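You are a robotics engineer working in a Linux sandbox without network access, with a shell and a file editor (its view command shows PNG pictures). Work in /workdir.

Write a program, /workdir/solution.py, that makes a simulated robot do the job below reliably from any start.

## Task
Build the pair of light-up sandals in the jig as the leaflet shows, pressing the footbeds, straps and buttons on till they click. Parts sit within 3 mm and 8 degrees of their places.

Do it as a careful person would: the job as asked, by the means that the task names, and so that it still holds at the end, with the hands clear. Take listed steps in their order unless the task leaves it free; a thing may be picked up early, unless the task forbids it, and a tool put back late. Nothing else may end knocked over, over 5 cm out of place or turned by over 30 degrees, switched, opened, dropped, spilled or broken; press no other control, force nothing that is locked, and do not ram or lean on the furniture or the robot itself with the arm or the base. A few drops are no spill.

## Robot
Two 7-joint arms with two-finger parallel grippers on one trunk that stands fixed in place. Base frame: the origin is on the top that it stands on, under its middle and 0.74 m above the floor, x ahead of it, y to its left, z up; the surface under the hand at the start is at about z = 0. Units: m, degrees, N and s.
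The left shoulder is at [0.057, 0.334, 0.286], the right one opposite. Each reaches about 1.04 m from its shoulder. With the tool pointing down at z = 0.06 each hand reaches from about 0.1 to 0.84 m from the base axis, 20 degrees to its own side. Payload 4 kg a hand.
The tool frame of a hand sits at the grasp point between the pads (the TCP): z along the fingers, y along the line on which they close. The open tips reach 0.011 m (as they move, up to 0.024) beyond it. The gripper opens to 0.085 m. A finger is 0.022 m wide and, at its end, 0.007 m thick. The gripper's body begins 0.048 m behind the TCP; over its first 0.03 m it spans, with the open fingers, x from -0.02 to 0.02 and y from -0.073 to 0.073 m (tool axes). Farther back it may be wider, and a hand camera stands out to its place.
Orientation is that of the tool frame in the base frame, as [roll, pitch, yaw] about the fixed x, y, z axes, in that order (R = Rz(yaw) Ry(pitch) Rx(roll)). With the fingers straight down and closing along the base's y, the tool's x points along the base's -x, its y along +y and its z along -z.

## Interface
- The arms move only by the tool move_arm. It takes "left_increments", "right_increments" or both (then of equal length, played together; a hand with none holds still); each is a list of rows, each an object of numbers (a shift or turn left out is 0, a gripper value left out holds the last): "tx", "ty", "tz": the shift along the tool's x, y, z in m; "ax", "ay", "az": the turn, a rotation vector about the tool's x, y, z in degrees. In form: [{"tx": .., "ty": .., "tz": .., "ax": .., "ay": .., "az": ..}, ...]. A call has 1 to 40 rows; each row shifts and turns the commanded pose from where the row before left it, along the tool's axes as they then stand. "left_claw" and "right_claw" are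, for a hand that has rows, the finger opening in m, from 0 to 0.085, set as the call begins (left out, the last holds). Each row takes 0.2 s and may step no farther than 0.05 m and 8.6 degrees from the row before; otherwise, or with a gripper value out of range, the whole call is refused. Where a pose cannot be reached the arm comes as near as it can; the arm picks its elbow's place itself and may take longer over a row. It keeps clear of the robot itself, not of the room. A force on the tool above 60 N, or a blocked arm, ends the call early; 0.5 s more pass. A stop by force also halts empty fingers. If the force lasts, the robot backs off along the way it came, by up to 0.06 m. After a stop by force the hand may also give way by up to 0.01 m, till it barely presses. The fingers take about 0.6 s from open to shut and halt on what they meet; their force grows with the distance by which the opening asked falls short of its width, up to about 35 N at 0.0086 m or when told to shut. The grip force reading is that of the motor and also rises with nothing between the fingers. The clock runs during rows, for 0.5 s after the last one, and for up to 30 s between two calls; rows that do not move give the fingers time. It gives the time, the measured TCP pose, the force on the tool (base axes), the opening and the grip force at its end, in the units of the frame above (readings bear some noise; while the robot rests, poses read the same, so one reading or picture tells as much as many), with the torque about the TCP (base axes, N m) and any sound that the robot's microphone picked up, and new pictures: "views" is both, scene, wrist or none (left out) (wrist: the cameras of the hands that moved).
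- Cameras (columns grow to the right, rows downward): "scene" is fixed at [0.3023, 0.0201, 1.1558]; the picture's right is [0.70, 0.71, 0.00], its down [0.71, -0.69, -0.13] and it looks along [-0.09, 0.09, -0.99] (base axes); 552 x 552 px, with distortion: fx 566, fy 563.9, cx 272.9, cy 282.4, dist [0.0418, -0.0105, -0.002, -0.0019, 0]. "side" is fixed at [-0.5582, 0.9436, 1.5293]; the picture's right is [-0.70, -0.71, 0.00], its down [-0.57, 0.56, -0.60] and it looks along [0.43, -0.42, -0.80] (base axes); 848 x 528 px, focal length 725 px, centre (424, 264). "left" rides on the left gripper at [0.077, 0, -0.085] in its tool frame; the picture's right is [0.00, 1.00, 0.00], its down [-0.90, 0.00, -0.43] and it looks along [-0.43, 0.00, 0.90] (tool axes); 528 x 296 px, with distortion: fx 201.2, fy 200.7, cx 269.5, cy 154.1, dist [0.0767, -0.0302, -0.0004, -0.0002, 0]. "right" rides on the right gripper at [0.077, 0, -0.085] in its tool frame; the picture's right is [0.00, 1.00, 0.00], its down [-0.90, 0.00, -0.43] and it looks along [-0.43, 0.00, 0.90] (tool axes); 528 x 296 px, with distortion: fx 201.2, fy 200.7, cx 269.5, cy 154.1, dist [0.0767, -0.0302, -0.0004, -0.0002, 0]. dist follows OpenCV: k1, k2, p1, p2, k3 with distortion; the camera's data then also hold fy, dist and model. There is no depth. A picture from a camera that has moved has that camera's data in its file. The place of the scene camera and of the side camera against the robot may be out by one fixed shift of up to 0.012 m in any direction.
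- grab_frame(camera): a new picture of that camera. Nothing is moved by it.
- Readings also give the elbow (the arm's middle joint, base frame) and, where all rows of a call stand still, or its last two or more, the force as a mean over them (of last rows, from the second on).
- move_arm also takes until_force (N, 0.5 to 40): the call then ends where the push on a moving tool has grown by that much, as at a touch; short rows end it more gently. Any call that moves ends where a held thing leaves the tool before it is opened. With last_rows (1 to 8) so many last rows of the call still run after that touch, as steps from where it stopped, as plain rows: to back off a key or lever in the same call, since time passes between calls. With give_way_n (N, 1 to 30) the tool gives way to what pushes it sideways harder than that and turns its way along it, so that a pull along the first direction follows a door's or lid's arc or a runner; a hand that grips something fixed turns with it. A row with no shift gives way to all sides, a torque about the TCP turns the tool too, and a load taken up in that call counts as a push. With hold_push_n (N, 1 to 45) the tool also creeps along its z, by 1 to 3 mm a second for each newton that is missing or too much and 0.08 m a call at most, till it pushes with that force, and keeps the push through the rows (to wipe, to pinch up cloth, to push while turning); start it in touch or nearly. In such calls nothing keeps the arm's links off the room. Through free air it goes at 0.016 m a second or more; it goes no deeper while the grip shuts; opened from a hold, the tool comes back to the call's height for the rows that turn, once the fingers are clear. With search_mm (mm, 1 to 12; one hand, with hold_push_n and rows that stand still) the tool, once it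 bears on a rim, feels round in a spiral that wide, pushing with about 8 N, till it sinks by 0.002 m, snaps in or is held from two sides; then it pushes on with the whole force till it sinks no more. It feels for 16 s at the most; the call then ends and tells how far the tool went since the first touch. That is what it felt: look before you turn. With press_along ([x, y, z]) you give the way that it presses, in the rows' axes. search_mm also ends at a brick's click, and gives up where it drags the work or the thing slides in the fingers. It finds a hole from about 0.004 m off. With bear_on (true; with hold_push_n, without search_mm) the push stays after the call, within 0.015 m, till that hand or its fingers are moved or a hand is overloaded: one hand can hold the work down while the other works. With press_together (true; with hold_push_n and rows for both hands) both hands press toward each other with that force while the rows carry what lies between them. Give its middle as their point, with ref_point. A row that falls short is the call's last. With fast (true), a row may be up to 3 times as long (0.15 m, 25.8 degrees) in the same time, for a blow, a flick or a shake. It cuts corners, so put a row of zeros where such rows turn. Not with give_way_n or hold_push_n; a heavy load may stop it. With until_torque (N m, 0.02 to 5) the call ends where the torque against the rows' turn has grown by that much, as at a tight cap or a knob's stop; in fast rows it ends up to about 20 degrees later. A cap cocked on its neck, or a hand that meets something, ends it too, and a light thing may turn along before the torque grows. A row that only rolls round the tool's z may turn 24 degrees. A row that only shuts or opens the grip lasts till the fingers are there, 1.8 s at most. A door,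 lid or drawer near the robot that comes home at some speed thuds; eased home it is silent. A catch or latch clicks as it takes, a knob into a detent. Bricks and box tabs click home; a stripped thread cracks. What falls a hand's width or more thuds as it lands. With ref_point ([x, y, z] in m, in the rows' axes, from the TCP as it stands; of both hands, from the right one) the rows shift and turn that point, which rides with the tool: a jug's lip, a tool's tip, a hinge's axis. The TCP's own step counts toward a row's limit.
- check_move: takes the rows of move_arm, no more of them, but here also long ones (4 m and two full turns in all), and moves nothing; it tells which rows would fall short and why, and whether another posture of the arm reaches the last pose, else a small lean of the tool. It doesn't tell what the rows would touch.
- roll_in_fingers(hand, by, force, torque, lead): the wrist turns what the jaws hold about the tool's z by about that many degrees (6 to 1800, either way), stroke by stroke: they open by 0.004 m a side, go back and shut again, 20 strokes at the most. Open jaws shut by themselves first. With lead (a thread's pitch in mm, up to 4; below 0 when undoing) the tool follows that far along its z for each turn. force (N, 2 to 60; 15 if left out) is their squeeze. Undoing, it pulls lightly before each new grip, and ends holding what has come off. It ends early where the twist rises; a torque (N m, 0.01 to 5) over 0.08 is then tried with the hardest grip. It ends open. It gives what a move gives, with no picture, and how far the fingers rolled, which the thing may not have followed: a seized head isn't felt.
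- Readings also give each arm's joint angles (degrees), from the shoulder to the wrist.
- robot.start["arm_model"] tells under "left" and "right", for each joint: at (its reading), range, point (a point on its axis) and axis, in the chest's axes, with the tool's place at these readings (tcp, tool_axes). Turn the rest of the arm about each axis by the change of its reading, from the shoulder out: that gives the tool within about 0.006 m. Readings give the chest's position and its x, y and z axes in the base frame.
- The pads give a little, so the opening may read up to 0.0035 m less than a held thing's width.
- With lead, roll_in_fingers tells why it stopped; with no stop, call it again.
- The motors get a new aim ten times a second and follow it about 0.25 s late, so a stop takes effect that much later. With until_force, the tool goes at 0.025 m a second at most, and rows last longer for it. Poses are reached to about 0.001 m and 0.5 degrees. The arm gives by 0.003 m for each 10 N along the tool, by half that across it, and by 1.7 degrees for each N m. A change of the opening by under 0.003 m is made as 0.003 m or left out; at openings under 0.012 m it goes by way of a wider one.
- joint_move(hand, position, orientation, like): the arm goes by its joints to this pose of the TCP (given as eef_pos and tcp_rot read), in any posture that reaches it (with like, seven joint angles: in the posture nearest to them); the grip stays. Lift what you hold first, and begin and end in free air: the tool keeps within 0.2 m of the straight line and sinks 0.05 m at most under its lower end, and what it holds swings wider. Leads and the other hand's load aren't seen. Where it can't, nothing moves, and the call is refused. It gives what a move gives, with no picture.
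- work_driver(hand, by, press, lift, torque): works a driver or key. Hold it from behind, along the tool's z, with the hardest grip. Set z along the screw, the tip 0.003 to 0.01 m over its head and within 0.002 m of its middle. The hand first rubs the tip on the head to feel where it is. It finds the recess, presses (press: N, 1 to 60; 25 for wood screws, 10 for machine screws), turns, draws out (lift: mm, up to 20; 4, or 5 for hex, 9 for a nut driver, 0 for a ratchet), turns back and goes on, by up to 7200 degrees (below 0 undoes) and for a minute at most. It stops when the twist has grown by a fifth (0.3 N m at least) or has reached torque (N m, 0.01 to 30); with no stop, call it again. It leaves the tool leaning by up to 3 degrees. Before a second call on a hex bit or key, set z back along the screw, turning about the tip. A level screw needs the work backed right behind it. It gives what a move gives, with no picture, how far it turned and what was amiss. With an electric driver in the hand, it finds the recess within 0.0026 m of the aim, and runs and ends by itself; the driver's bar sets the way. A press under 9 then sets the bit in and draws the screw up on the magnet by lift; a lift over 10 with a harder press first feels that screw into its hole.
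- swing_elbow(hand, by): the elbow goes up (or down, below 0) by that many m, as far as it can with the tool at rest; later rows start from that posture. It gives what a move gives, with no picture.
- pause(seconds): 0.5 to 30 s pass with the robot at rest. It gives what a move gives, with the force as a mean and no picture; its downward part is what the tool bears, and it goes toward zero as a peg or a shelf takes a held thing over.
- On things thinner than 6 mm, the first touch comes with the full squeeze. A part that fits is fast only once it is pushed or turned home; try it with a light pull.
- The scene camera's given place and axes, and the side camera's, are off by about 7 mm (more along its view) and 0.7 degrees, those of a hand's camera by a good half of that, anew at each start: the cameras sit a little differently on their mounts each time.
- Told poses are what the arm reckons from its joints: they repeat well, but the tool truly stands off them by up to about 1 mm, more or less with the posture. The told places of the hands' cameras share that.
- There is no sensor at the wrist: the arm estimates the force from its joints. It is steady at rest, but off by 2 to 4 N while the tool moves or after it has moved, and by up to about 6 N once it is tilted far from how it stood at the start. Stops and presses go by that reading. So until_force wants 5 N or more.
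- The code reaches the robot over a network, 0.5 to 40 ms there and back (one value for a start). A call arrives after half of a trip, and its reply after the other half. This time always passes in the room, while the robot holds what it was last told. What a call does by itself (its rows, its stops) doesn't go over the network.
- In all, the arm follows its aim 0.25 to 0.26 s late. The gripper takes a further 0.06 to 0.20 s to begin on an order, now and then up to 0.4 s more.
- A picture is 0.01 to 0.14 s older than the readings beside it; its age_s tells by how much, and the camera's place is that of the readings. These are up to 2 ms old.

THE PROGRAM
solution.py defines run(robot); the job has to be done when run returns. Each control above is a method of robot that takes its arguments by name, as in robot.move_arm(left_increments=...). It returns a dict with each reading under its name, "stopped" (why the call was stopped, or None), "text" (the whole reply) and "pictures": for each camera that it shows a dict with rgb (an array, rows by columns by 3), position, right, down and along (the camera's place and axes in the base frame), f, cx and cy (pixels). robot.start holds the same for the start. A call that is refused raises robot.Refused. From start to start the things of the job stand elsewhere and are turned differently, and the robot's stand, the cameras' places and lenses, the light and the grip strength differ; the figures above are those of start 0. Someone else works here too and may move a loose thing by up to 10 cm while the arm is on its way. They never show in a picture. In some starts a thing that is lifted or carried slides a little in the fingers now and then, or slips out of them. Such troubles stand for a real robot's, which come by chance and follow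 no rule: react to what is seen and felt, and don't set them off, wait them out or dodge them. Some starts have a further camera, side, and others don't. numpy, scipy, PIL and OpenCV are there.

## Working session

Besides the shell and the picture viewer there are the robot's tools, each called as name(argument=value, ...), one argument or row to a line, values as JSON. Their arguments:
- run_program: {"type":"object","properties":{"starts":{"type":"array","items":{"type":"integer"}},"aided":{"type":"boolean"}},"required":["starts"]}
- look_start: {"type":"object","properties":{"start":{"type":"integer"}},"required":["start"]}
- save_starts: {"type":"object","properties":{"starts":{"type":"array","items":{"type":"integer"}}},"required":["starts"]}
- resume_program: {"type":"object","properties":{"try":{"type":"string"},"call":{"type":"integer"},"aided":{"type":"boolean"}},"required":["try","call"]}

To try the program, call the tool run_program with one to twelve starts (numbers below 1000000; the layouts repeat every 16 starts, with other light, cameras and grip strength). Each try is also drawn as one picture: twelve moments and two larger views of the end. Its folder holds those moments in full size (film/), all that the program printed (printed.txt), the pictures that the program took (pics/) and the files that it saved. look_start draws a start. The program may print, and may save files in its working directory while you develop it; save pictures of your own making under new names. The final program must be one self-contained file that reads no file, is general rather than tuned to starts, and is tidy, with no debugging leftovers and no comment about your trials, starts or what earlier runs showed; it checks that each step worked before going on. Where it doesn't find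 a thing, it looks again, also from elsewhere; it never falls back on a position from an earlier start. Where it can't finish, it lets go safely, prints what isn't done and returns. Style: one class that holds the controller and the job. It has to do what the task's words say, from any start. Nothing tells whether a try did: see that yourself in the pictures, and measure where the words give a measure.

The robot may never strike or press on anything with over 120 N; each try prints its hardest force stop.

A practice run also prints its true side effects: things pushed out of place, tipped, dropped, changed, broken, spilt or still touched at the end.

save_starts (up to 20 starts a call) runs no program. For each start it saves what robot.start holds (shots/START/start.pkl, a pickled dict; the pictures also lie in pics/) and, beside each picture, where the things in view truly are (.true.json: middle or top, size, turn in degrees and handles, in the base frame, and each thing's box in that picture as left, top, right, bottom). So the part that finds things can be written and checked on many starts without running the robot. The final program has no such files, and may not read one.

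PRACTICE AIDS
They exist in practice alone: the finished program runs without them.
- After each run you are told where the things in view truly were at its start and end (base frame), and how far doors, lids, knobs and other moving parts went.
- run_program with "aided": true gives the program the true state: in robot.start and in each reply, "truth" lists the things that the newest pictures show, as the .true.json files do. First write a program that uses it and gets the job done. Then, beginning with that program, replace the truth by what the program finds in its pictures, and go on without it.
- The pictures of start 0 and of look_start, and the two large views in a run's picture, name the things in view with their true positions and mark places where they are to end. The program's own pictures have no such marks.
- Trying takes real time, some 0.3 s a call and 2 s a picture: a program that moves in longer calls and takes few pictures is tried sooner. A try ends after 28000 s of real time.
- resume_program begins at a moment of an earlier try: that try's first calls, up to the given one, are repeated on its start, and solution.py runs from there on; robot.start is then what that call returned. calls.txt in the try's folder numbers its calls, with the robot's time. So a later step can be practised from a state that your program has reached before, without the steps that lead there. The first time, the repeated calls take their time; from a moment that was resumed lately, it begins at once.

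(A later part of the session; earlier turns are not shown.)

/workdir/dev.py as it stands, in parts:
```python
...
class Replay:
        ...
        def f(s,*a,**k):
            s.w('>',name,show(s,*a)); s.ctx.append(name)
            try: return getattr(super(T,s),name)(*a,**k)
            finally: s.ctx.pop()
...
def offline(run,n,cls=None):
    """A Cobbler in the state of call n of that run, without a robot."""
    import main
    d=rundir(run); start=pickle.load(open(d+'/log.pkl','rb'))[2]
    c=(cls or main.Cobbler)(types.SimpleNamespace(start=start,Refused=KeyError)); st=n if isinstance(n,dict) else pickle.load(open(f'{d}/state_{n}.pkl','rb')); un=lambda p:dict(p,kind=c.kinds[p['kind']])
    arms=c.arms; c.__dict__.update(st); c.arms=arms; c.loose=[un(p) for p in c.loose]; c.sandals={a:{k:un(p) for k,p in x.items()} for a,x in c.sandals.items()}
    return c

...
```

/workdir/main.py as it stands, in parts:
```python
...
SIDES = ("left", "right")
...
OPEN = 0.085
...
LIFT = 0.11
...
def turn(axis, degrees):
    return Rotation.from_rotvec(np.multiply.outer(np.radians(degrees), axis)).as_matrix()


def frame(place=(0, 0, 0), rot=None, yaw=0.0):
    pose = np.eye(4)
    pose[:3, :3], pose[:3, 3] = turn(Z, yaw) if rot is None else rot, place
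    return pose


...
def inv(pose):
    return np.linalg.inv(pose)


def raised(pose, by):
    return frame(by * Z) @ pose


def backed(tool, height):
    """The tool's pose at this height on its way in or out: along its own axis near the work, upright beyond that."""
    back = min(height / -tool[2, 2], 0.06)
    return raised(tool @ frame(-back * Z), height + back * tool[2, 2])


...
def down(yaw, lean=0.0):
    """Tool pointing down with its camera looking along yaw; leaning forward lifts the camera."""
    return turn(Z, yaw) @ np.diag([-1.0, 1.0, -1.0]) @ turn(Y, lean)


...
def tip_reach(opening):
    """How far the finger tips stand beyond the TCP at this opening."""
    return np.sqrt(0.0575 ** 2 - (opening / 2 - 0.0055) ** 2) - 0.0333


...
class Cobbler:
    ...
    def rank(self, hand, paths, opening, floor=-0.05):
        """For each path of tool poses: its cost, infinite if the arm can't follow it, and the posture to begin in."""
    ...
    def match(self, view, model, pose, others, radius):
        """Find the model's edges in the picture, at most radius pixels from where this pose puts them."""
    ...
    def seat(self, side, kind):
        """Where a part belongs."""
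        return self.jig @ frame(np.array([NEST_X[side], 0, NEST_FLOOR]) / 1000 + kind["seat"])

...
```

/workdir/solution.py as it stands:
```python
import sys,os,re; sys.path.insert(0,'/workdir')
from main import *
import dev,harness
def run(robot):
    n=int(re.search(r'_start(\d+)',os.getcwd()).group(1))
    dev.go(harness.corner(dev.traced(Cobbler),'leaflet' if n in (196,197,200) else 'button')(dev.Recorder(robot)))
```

```bash
cd /workdir && cp main_037.py solution.py; for s in 204 160 161 167 169 165 201 202 164 198; do echo "=== $s"; awk '/ TIP /{p=1} p{print} /TIPPED/{p=0}' runs/039_start$s/out.txt | grep -v "sink\|> travel" | cut -c1-190 | head -40; done 2>&1 | head -230
```

```text
=== 204
 560  982.9 r1157      TIP left
 563  998.1 r1165      tip_out r z174.0 err [-0.31 -0.28  0.04] F [0.0, -2.0, 1.5] w63.3 g 0.0 
 564 1001.3 r1167      lower r z109.0 err [-0.18 -0.38  0.04] F [-1.3, -1.1, 1.9] w63.3 g 0.0 
 565 1004.4 r1168      lower r z63.2 err [ 0.29 -0.17 -0.76] F [-1.5, 0.0, 1.7] w63.3 g 0.1 
 566 1005.9 r1171      squeeze r z64.4 err [ 0.39 -0.37  0.44] F [-1.9, 0.1, 0.9] w56.0 g 40.8 
 567 1007.2 r1174      squeeze r z64.4 err [ 0.39 -0.37  0.44] F [-1.8, 0.1, 1.0] w56.0 g 39.8 
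 568 1011.7 r1183      tip_out r z177.9 err [-0.22  0.29  0.34] F [2.1, -0.7, -2.3] w56.0 g 39.7 
 569 1013.1 r1185      squeeze r z177.8 err [-0.22  0.29  0.24] F [2.1, -0.7, -2.3] w56.0 g 40.4 
 570 1021.1 r1201      tip_out r z71.6 err [-0.01 -0.07  0.64] F [-1.1, -1.3, 2.0] w56.0 g 40.0 
 570 1021.1 r1201      > enter home z 64.0
 571 1021.8 r1202        enter r z71.6 err [ 0.29 -0.47 -0.16] F [-2.3, -1.2, 0.9] w56.0 g 39.9 
 575 1024.6 r1209        enter r z70.2 err [ 0.09 -0.29  0.13] F [-1.8, -1.5, 0.6] w56.0 g 40.5 
 576 1025.3 r1210        enter r z71.3 err [ 0.31 -0.07 -0.09] F [-1.3, -0.6, 0.7] w56.0 g 40.5 
 580 1028.2 r1217        enter r z68.8 err [ 0.47 -0.09 -0.88] F [-1.4, -0.4, -0.4] w56.0 g 40.2 
 581 1028.9 r1218        enter r z72.4 err [0.27 0.03 0.28] F [-2.3, -1.2, -1.5] w56.0 g 40.0 
 586 1033.1 r1226      let_go r z64.7 err [ 0.54 -0.31 -0.32] F [-3.3, 0.3, 0.7] w63.3 g 0.0 
 587 1035.0 r1227      rise r z127.9 err [ 0.05 -0.22  0.52] F [-0.3, -1.5, -0.5] w63.3 g 0.1 
 589 1036.6 r1229      fit is_seen q0.47 d [-0.05  0.3   0.04] [ 0.01 -0.    0.62] at [315.13 122.87  18.22] -89.4
 589 1036.6 r1229      TIPPED 0
=== 160
 481  810.0 r 990      TIP left
 481  810.0 r 990      TIPPED 5
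 500  872.2 r1064      TIP left
 500  872.2 r1064      TIPPED 5
 517  930.5 r1109      TIP left
 517  930.5 r1109      TIPPED 5
 536  981.1 r1155      TIP left
 536  981.1 r1155      TIPPED 5
 591 1127.5 r1305      TIP right
 593 1144.3 r1312      tip_out r z174.0 err [ 0.29 -0.42 -0.35] F [-0.3, 1.4, -0.5] w63.3 g 0.1 
 594 1147.4 r1313      lower r z109.8 err [-0.18  0.17  0.45] F [-2.3, 1.4, -1.3] w63.3 g 0.0 
 595 1150.5 r1314      lower r z64.0 err [-0.42 -0.29 -0.35] F [-1.0, 2.0, -0.1] w63.3 g 0.1 
 596 1152.0 r1316      squeeze r z64.4 err [-0.42  0.51  0.05] F [-0.9, 2.8, 1.8] w56.0 g 33.2 
 597 1153.3 r1318      squeeze r z64.4 err [-0.42  0.51  0.05] F [-0.6, 2.9, 1.8] w56.0 g 33.6 
 598 1157.8 r1326      tip_out r z178.0 err [ 0.28 -0.19  0.05] F [1.5, -2.0, -3.8] w56.0 g 33.4 
 599 1159.2 r1328      squeeze r z177.9 err [ 0.28 -0.19 -0.05] F [1.6, -1.9, -3.8] w56.0 g 32.7 
 600 1167.2 r1341      tip_out r z71.3 err [-0.42 -0.09 -0.05] F [-0.8, 0.4, -2.1] w56.0 g 33.1 
 600 1167.2 r1341      > enter home z 64.3
 601 1167.9 r1342        enter r z72.4 err [ 0.18 -0.09  0.25] F [-0.4, 0.2, -1.8] w56.0 g 33.3 
 606 1172.3 r1350      let_go r z65.6 err [0.72 0.31 0.45] F [-1.1, 1.8, 0.3] w63.3 g 0.1 
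 607 1174.2 r1351      rise r z127.4 err [ 0.33 -0.22  0.4 ] F [-1.0, 0.4, -3.0] w63.3 g 0.0 
 609 1175.9 r1353      fit is_seen q0.47 d [0.21 0.65 0.06] [ 0.    0.   -0.13] at [315.48 116.29  18.63] -90.0
 609 1175.9 r1353      TIPPED 0
=== 161
 530  971.5 r1099      TIP left
 533  993.8 r1113      tip_out r z174.3 err [-0.19 -0.19  0.14] F [0.3, -0.9, 1.3] w63.4 g 0.1 
 534  997.0 r1115      lower r z109.0 err [-0.26 -0.38 -0.16] F [0.9, -0.2, 1.3] w63.4 g 0.0 
 535 1000.1 r1117      lower r z64.0 err [ 0.4  -0.25 -0.16] F [0.9, -0.8, 2.8] w63.4 g 0.0 
 536 1001.8 r1120      squeeze r z64.0 err [ 0.4  -0.55 -0.16] F [0.7, -1.0, 3.2] w56.3 g 29.2 
 537 1003.2 r1125      squeeze r z64.0 err [ 0.4  -0.45 -0.16] F [0.6, -0.9, 3.1] w56.3 g 29.2 
 538 1007.7 r1137      tip_out r z178.2 err [-0.11  0.37  0.44] F [-0.6, 0.2, 0.7] w56.3 g 29.5 
 539 1009.1 r1140      squeeze r z178.1 err [-0.11  0.37  0.34] F [-0.5, 0.4, 0.7] w56.3 g 28.6 
 540 1017.1 r1161      tip_out r z71.8 err [ 0.5  -0.45  0.64] F [0.0, 0.5, 1.4] w56.3 g 29.4 
 540 1017.1 r1161      > enter home z 64.2
 541 1017.8 r1163        enter r z72.3 err [ 0.1  -0.05  0.34] F [0.1, -0.7, 0.8] w56.3 g 28.5 
 546 1023.7 r1173      let_go r z65.6 err [0.17 0.6  0.65] F [0.3, 0.0, 0.3] w63.7 g 0.1 
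 547 1025.6 r1174      rise r z126.8 err [ 0.37 -0.14  0.18] F [0.3, 0.3, -0.7] w63.7 g 0.1 
 549 1027.2 r1176      fit is_seen q0.46 d [0.91 0.08 0.02] [ 0.   -0.   -0.47] at [314.89 122.88  18.4 ] -90.6
 549 1027.2 r1176      TIPPED 0
=== 167
 548  959.9 r1171      TIP left
 551  979.0 r1183      tip_out l z175.7 err [-0.46  0.17  0.11] F [-1.8, -1.1, 1.2] w62.8 g 0.0 
 552  982.1 r1185      lower l z110.4 err [-0.27 -0.14 -0.19] F [-2.0, -1.1, 0.1] w62.8 g 0.1 
 553  985.0 r1188      lower l z65.3 err [-0.84  0.35 -0.29] F [-1.5, -0.1, 0.5] w62.8 g 0.1 
 554  986.5 r1191      squeeze l z66.1 err [0.06 0.05 0.51] F [-0.1, -2.2, 1.6] w56.4 g 36.4 
 555  987.9 r1195      squeeze l z66.1 err [0.06 0.05 0.51] F [0.0, -2.3, 1.6] w56.4 g 36.4 
 556  992.4 r1204      tip_out l z175.6 err [ 0.15 -0.27  0.64] F [-4.0, 0.0, -2.0] w56.4 g 36.4 
 557  993.7 r1207      squeeze l z175.6 err [ 0.15 -0.27  0.64] F [-4.3, 0.2, -2.0] w56.4 g 36.3 
 558 1001.6 r1225      tip_out l z73.9 err [-0.04 -0.25  1.31] F [-2.1, -0.6, 1.0] w56.4 g 35.8 
 558 1001.6 r1225      > enter home z 65.6
 559 1002.3 r1226        enter l z74.4 err [-0.04 -0.35  1.01] F [-1.8, -0.7, 0.3] w56.4 g 35.8 
 564 1006.5 r1233      let_go l z67.9 err [0.06 0.02 0.99] F [-1.5, -0.9, 1.2] w63.2 g 0.0 
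 565 1008.4 r1235      rise l z128.3 err [-0.46  0.53  1.1 ] F [-1.2, -0.4, 0.0] w63.2 g 0.0 
 568 1018.2 r1242      fit is_seen q0.44 d [0.81 0.75 0.04] [ 0.01 -0.    0.1 ] at [265.93 -27.37  18.59] -89.8
 568 1018.2 r1242      TIPPED 0
=== 169
 603 1117.4 r1301      TIP left
 605 1130.5 r1307      tip_out l z174.2 err [-0.14  0.16 -0.19] F [2.6, -2.5, 0.4] w63.2 g 0.0 
 606 1133.6 r1309      lower l z108.7 err [-0.57 -0.16 -0.69] F [0.9, -2.3, -0.3] w63.2 g 0.1 
 607 1136.8 r1310      lower l z64.3 err [-0.14 -0.85 -0.09] F [0.1, -3.5, 1.0] w63.2 g 0.0 
 608 1138.5 r1313      squeeze l z64.4 err [-0.24 -0.35  0.01] F [-0.4, -2.3, 1.0] w56.6 g 38.0 
 609 1139.8 r1316      squeeze l z64.4 err [-0.24 -0.35  0.01] F [-0.3, -2.4, 1.0] w56.6 g 38.1 
 610 1144.4 r1325      tip_out l z177.2 err [0.04 0.17 0.29] F [1.0, -2.9, -2.6] w56.6 g 38.2 
 611 1145.7 r1327      squeeze l z177.1 err [0.04 0.17 0.19] F [1.0, -2.8, -2.6] w56.6 g 38.0 
 612 1153.7 r1340      tip_out l z71.2 err [ 1.06  0.35 -0.19] F [-0.9, -1.7, -0.1] w56.6 g 38.2 
 612 1153.7 r1340      > enter home z 64.4
 613 1154.5 r1341        enter l z72.2 err [0.86 0.05 0.01] F [-0.4, -2.6, -0.5] w56.6 g 38.6 
 618 1158.9 r1348      let_go l z64.7 err [ 0.39 -0.54 -0.58] F [-0.3, -3.2, -0.4] w63.2 g 0.1 
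 619 1160.9 r1348      rise l z128.0 err [ 0.59  0.17 -0.07] F [2.6, -1.8, -1.5] w63.2 g 0.1 
 621 1162.4 r1350      fit is_seen q0.45 d [0.56 2.63 0.06] [0.   0.   0.12] at [ 266.75 -127.28   18.28] -89.6
 621 1162.4 r1350      TIPPED 0
=== 165
 677 1384.8 r1545      TIP left
 679 1401.1 r1551      tip_out r z174.9 err [ 0.3  -0.09 -0.55] F [0.1, -0.5, -0.1] w62.7 g 0.0 
 680 1404.2 r1552      lower r z110.3 err [-0.28  0.01 -0.15] F [-1.0, -0.1, 0.5] w62.7 g 0.0 
 681 1407.2 r1553      lower r z64.8 err [-0.53 -0.5  -0.65] F [0.3, -2.5, -0.3] w62.7 g 0.1 
 682 1408.7 r1555      squeeze r z65.1 err [-0.53 -0.5  -0.35] F [0.3, -2.0, 1.2] w56.1 g 29.1 
 683 1410.0 r1557      squeeze r z65.1 err [-0.53 -0.5  -0.35] F [0.3, -2.0, 1.2] w56.1 g 30.4 
 684 1414.6 r1565      tip_out r z176.1 err [ 0.2  -0.59  0.25] F [-5.5, -0.3, -0.9] w56.1 g 30.1 
 685 1416.0 r1567      squeeze r z176.1 err [ 0.1  -0.59  0.25] F [-5.4, -0.5, -0.8] w56.1 g 30.2 
 686 1424.0 r1579      tip_out r z72.0 err [-0.33 -0.1  -0.45] F [-0.9, -2.3, -1.5] w56.4 g 30.4 
 686 1424.0 r1579      > enter home z 65.5
 687 1424.7 r1581        enter r z72.9 err [-0.13 -0.1  -0.35] F [-0.8, -1.9, -1.4] w56.4 g 30.2 
 692 1429.0 r1587      let_go r z66.8 err [ 0.07 -0.38  0.14] F [-1.7, -0.7, -0.9] w63.3 g 0.1 
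 693 1431.0 r1587      rise r z127.3 err [-0.3  -0.17 -0.12] F [-0.5, -0.9, -1.1] w63.3 g 0.0 
 696 1441.0 r1593      fit is_seen q0.56 d [-0.07  0.82  0.03] [0.   0.   0.06] at [316.49 -26.46  18.68] -89.9
 696 1441.0 r1593      TIPPED 5
=== 201
 588 1027.9 r1225      TIP left
 590 1040.8 r1230      tip_out l z174.8 err [0.13 0.07 0.14] F [0.6, 1.6, 2.1] w63.1 g 0.0 
 591 1043.9 r1232      lower l z109.8 err [0.31 0.77 0.14] F [0.2, 0.4, 1.8] w63.1 g 0.0 
 592 1047.0 r1234      lower l z64.4 err [ 0.63  0.18 -0.26] F [1.2, 0.4, 1.7] w63.1 g 0.1 
 593 1048.7 r1237      squeeze l z65.8 err [ 0.03 -0.22  1.14] F [-0.3, -1.8, 2.1] w56.4 g 28.3 
 594 1050.0 r1239      squeeze l z65.8 err [ 0.03 -0.22  1.14] F [-0.3, -2.1, 2.1] w56.4 g 27.8 
 595 1055.3 r1249      tip_out l z177.4 err [ 0.31 -0.57  0.22] F [-0.8, 1.6, 1.9] w56.4 g 28.2 
 596 1056.6 r1251      squeeze l z177.4 err [ 0.41 -0.47  0.22] F [-0.7, 1.5, 2.0] w56.4 g 28.3 
 597 1064.6 r1266      tip_out l z71.7 err [ 0.53 -0.12  0.04] F [0.1, 0.7, 1.7] w56.4 g 28.0 
 597 1064.6 r1266      > enter home z 64.7
 598 1065.3 r1268        enter l z72.5 err [0.53 0.18 0.04] F [0.8, 0.4, 1.5] w56.4 g 28.0 
 603 1069.5 r1276      let_go l z65.4 err [ 0.99 -0.61  0.01] F [0.4, 1.0, 2.0] w63.6 g 0.0 
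 604 1071.4 r1277      rise l z127.3 err [ 0.79 -0.62  0.29] F [1.4, 0.6, 0.9] w63.6 g 0.0 
 606 1072.8 r1279      fit is_seen q0.54 d [0.72 1.05 0.06] [ 0.    0.   -0.21] at [ 266.29 -127.14   18.55] -90.2
 606 1072.8 r1279      TIPPED 5
=== 202
 747 1315.5 r1502      TIP left
 749 1331.1 r1508      tip_out l z175.0 err [ 0.62 -0.28 -0.03] F [0.5, -1.1, 0.0] w62.8 g 0.0 
 750 1334.2 r1509      lower l z109.8 err [ 0.19 -0.18 -0.23] F [0.7, -2.6, 1.6] w62.8 g 0.0 
 751 1337.3 r1510      lower l z65.0 err [ 0.32  0.52 -0.03] F [2.1, -1.7, 1.6] w62.8 g 0.0 
 752 1338.8 r1512      squeeze l z65.6 err [-0.38  0.32  0.57] F [2.9, -0.8, 3.4] w55.9 g 33.0 
 753 1340.2 r1514      squeeze l z65.6 err [-0.38  0.22  0.57] F [2.9, -0.8, 3.4] w55.9 g 32.9 
 754 1344.7 r1521      tip_out l z177.7 err [-0.    0.32  0.15] F [-0.2, -1.1, -1.3] w55.9 g 32.9 
 755 1346.0 r1523      squeeze l z177.6 err [-0.    0.42  0.05] F [-0.2, -1.0, -1.3] w55.9 g 33.2 
 756 1354.0 r1536      tip_out l z71.3 err [ 0.72  0.32 -0.73] F [1.3, -3.3, -0.7] w55.9 g 33.3 
 756 1354.0 r1536      > enter home z 65.0
 757 1354.7 r1537        enter l z72.6 err [ 0.62  0.22 -0.23] F [1.4, -2.8, -1.1] w55.9 g 33.6 
 762 1358.9 r1543      let_go l z65.6 err [ 1.15 -0.25 -0.24] F [1.3, -1.7, 1.7] w63.1 g 0.0 
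 763 1360.8 r1543      rise l z128.1 err [ 0.56 -0.05  0.5 ] F [0.2, -1.9, -3.0] w63.1 g 0.0 
 765 1362.3 r1546      fit is_seen q0.53 d [ 0.26 -0.77  0.02] [ 0.    0.   -0.03] at [315.59 -77.28  18.89] -90.0
 765 1362.3 r1546      TIPPED 6
=== 164
 453  738.0 r 927      TIP left
 455  751.6 r 934      tip_out r z175.1 err [ 0.59 -0.19 -0.41] F [-0.1, -1.5, -0.5] w63.2 g 0.0 
 456  754.8 r 936      lower r z110.4 err [-0.08 -0.69 -0.11] F [-1.2, -0.9, -0.8] w63.2 g 0.1 
 457  757.7 r 939      lower r z65.1 err [-0.34  0.29 -0.41] F [-1.8, -1.1, -0.6] w63.2 g 0.0 
 458  759.4 r 943      squeeze r z65.2 err [-0.34  0.29 -0.31] F [-1.9, -1.0, 0.0] w56.4 g 27.4 
 459  760.7 r 946      squeeze r z65.2 err [-0.34  0.29 -0.31] F [-2.0, -1.1, 0.0] w56.4 g 27.0 
 460  765.2 r 958      tip_out r z176.0 err [0.29 0.07 0.09] F [0.3, 1.4, -0.5] w56.4 g 27.7 
 461  766.5 r 960      squeeze r z175.9 err [ 0.29  0.07 -0.01] F [0.3, 1.4, -0.4] w56.4 g 27.4 
 462  774.5 r 979      tip_out r z72.0 err [-0.24 -0.61 -0.51] F [-0.7, -0.5, -2.7] w56.4 g 26.7 
 462  774.5 r 979      > enter home z 65.5
 463  775.2 r 981        enter r z73.1 err [ 0.16 -0.41 -0.21] F [-0.8, -0.5, -2.9] w56.4 g 27.5 
 468  779.6 r 991      let_go r z67.0 err [0.07 0.2  0.14] F [-1.2, 0.0, -1.4] w63.5 g 0.0 
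 469  781.5 r 992      rise r z127.8 err [-0.31  0.32 -0.09] F [-1.2, -0.8, -1.5] w63.5 g 0.0 
 472  791.7 r1000      fit is_seen q0.54 d [ 0.66 -0.19  0.03] [ 0.    0.   -0.54] at [315.49  23.41  18.75] -90.5
 472  791.7 r1000      TIPPED 5
 600 1069.2 r1288      TIP right
 602 1082.5 r1294      tip_out r z175.3 err [ 0.28 -0.27 -0.45] F [-1.8, -1.1, -2.4] w63.2 g 0.1 
 603 1085.6 r1296      lower r z110.6 err [-0.63 -0.38 -0.15] F [-1.0, -1.4, -0.6] w63.2 g 0.0 
 604 1088.5 r1297      lower r z66.1 err [ 0.2  -0.09  0.35] F [-1.4, -0.5, -1.8] w63.2 g 0.1 
 605 1090.0 r1300      squeeze r z66.2 err [0.2  0.01 0.45] F [-1.7, -0.2, -1.8] w56.4 g 27.1 
 606 1091.3 r1303      squeeze r z66.2 err [0.2  0.01 0.45] F [-1.6, -0.2, -1.7] w56.4 g 27.6 
 607 1095.9 r1312      tip_out r z175.2 err [-0.11 -0.61  0.09] F [0.6, 2.4, 1.1] w56.4 g 26.7 
 608 1097.2 r1314      squeeze r z175.2 err [-0.11 -0.61  0.09] F [0.5, 2.5, 1.0] w56.4 g 27.4 
 609 1105.1 r1327      tip_out r z73.6 err [-0.2  -0.39  0.85] F [-0.4, -1.7, -1.5] w56.4 g 27.3 
 609 1105.1 r1327      > enter home z 65.8
 610 1105.8 r1328        enter r z74.7 err [-0.2  -0.69  1.15] F [-0.3, -2.0, -1.7] w56.4 g 26.8 
 615 1110.0 r1334      let_go r z67.8 err [ 0.38 -0.21  0.79] F [-0.8, -0.7, -0.6] w63.5 g 0.0 
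 616 1111.9 r1335      rise r z128.5 err [-0.54 -0.09  1.3 ] F [-0.1, -0.6, -2.9] w63.5 g 0.0 
 618 1114.5 r1338      fit is_seen q0.55 d [-0.05 -0.81  0.02] [ 0.   -0.   -0.51] at [315.03 -82.6   18.73] -90.4
 618 1114.5 r1338      TIPPED 5
=== 198
 513  884.8 r1086      TIP left
 515  895.9 r1093      tip_out r z175.1 err [-0.18  0.1  -0.44] F [-0.4, -1.5, -0.4] w63.1 g 0.1 
 516  899.0 r1094      lower r z110.2 err [-0.19 -0.01 -0.34] F [-0.3, 0.4, 0.7] w63.1 g 0.0 
 517  901.9 r1096      lower r z65.8 err [-0.55  0.19  0.26] F [1.1, -1.3, -1.2] w63.1 g 0.1 
 518  903.6 r1099      squeeze r z66.0 err [-0.65 -0.01  0.46] F [1.3, -0.5, -0.3] w56.3 g 40.4 
 519  905.0 r1103      squeeze r z66.0 err [-0.65 -0.01  0.46] F [1.2, -0.5, -0.2] w56.3 g 40.1 
 520  909.6 r1115      tip_out r z174.9 err [ 0.54  0.07 -0.01] F [-1.5, -0.3, -0.7] w56.3 g 40.2 
 521  910.9 r1118      squeeze r z174.9 err [ 0.54  0.07 -0.01] F [-1.6, -0.4, -0.5] w56.3 g 40.2 
 522  918.8 r1139      tip_out r z73.7 err [-0.25 -0.41  1.16] F [1.5, -1.3, -2.0] w56.3 g 39.9 
 522  918.8 r1139      > enter home z 65.5
 523  919.5 r1141        enter r z74.4 err [-0.05 -0.11  1.06] F [-0.2, -0.6, -2.0] w56.3 g 39.5 
 528  923.7 r1150      let_go r z68.2 err [ 0.23 -0.02  1.38] F [0.4, -0.2, -0.5] w63.1 g 0.0 
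 529  925.6 r1151      rise r z128.4 err [-0.39 -0.11  1.79] F [-0.8, -0.4, 0.0] w63.1 g 0.1 
 531  928.3 r1153      fit is_seen q0.55 d [ 0.13 -0.12  0.02] [ 0.   -0.    0.13] at [315.08 -76.23  18.52] -89.8
 531  928.3 r1153      TIPPED 5
 675 1270.3 r1480      TIP right
 679 1287.1 r1486      tip_out l z173.0 err [ 0.19 -0.26  0.17] F [-2.1, 0.1, 1.3] w63.1 g 0.0 
 680 1290.2 r1488      lower l z107.9 err [0.33 0.04 0.07] F [-0.8, 0.8, 0.6] w63.1 g 0.0 
 681 1293.6 r1489      lower l z62.9 err [0.31 0.51 0.07] F [-2.4, 0.7, 0.7] w63.1 g 0.1 
 682 1295.1 r1491      squeeze l z63.6 err [ 0.21 -0.19  0.77] F [-2.2, -0.1, 1.3] w56.1 g 41.0 
 683 1296.4 r1493      squeeze l z63.6 err [ 0.21 -0.19  0.77] F [-2.2, 0.1, 1.0] w56.1 g 41.0 
 684 1300.9 r1500      tip_out l z179.8 err [-0.43 -0.31  0.1 ] F [1.1, 2.4, -1.2] w56.1 g 41.1 
 685 1302.3 r1502      squeeze l z179.6 err [-0.43 -0.31 -0.1 ] F [1.2, 2.4, -1.2] w56.1 g 41.0 
 686 1310.4 r1515      tip_out l z69.5 err [-1.19  0.11 -0.33] F [-0.4, 0.5, 0.0] w56.1 g 40.5 
 686 1310.4 r1515      > enter home z 62.8
 687 1311.1 r1516        enter l z71.0 err [-1.39  0.01  0.37] F [-1.1, 0.3, -0.1] w56.1 g 40.9 
 692 1315.3 r1522      let_go l z63.7 err [-0.99 -0.4  -0.07] F [-1.7, 0.7, 1.2] w63.1 g 0.1 
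 693 1317.3 r1522      rise l z128.1 err [-1.21 -0.27  0.76] F [-1.9, -0.4, 0.5] w63.1 g 0.0 
 695 1319.4 r1525      fit is_seen q0.51 d [ 0.6  -0.27  0.02] [0.   0.   0.12] at [ 315.02 -183.42   18.52] -89.8
 695 1319.4 r1525      TIPPED 5
```

```bash
cd /workdir && cat > tmp/t_tip2.py <<'EOF'
import dev,main,numpy as np,glob,time,pickle,sys,re,os
from main import *
done=set()
for d in sorted(glob.glob('runs/0[23]*_start*'),reverse=True):
    m=re.match(r'runs/(\d+)_start(\d+)',d); lay=int(m[2])%16; st=glob.glob(d+'/state_*')
    if lay in done or len(st)<8 or int(m[1])<24: continue
    try: c=dev.offline(f'{m[1]}_{m[2]}',sorted(int(f.split('_')[-1][:-4]) for f in st)[7])
    except Exception as e: continue
    if getattr(c,'leaflet',None) is None or np.ndim(c.leaflet)!=2: continue
    done.add(lay); out=[]
    for side in SIDES:
        k=c.kinds['heel strap']; (point,width,_)=k['grip']; toe=c.seat(side,c.kinds[side+' outsole'])@frame(0.0876*Y)
        tools=[c.seat(side,k)@frame(point,down(90*s,-l*s))@frame(-tip_reach(width)*Z) for l in range(0,40,3) for s in (1,-1)]
        res=[]
        for back,up,top in ((0,0,65),(0.04,0.02,65),(0.08,0.02,65),(0,0,55)):
            tilts=[raised(toe@frame([0,-back*a/top,up*a/top],rot=turn(X,-a))@inv(toe),0.007) for a in np.linspace(0,top,14)]
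            res.append(min(c.rank(h,[[backed(t,LIFT),t,tilts[7]@t,tilts[-1]@t] for t in tools],OPEN)[0].min() for h in SIDES))
        out.append(np.round(res,1))
    print(lay,(inv(c.jig)@c.leaflet)[:2,3].round(3),c.jig[:2,3].round(2),*out)
EOF
./py tmp/t_tip2.py
```

```text
12 [-0.01  0.24] [0.28 0.07] [0.3 0.3 0.3 0.3] [0.3 0.3 0.2 0.2]
10 [0.05 0.25] [ 0.28 -0.13] [0.3 0.3 0.3 0.3] [0.4 0.4 0.3 0.3]
9 [0.07 0.25] [ 0.23 -0.18] [0.3 0.3 0.3 0.3] [inf 3.5 1.  1.4]
6 [-0.03  0.22] [ 0.28 -0.13] [0.3 0.3 0.3 0.3] [0.4 0.4 0.3 0.3]
7 [0.03 0.2 ] [ 0.23 -0.08] [0.5 0.3 0.3 0.3] [0.3 0.3 0.3 0.3]
5 [-0.05  0.21] [ 0.28 -0.08] [0.3 0.3 0.2 0.2] [0.3 0.3 0.3 0.3]
4 [0.07 0.22] [ 0.28 -0.03] [0.3 0.2 0.2 0.2] [0.3 0.3 0.3 0.3]
1 [-0.04  0.22] [0.28 0.07] [0.3 0.3 0.3 0.3] [0.3 0.2 0.2 0.2]
0 [-0.01  0.25] [0.28 0.17] [inf 2.8 0.8 0.9] [0.3 0.3 0.3 0.3]
8 [-0.01  0.2 ] [0.28 0.07] [0.3 0.3 0.3 0.3] [0.4 0.3 0.2 0.2]
3 [0.04 0.23] [ 0.23 -0.08] [0.4 0.3 0.2 0.2] [0.3 0.3 0.3 0.3]
15 [0.05 0.23] [0.28 0.17] [inf 3.  0.8 0.9] [0.3 0.3 0.3 0.3]
14 [-0.04  0.18] [0.28 0.02] [0.2 0.1 0.1 0.1] [0.4 0.3 0.2 0.2]
13 [0.03 0.24] [ 0.28 -0.03] [0.2 0.2 0.2 0.2] [0.2 0.1 0.1 0.1]
2 [0.06 0.21] [0.28 0.07] [0.3 0.3 0.3 0.3] [0.3 0.3 0.2 0.2]
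11 [0.07 0.16] [ 0.28 -0.03] [0.5 0.3 0.2 0.2] [0.4 0.3 0.3 0.3]
```

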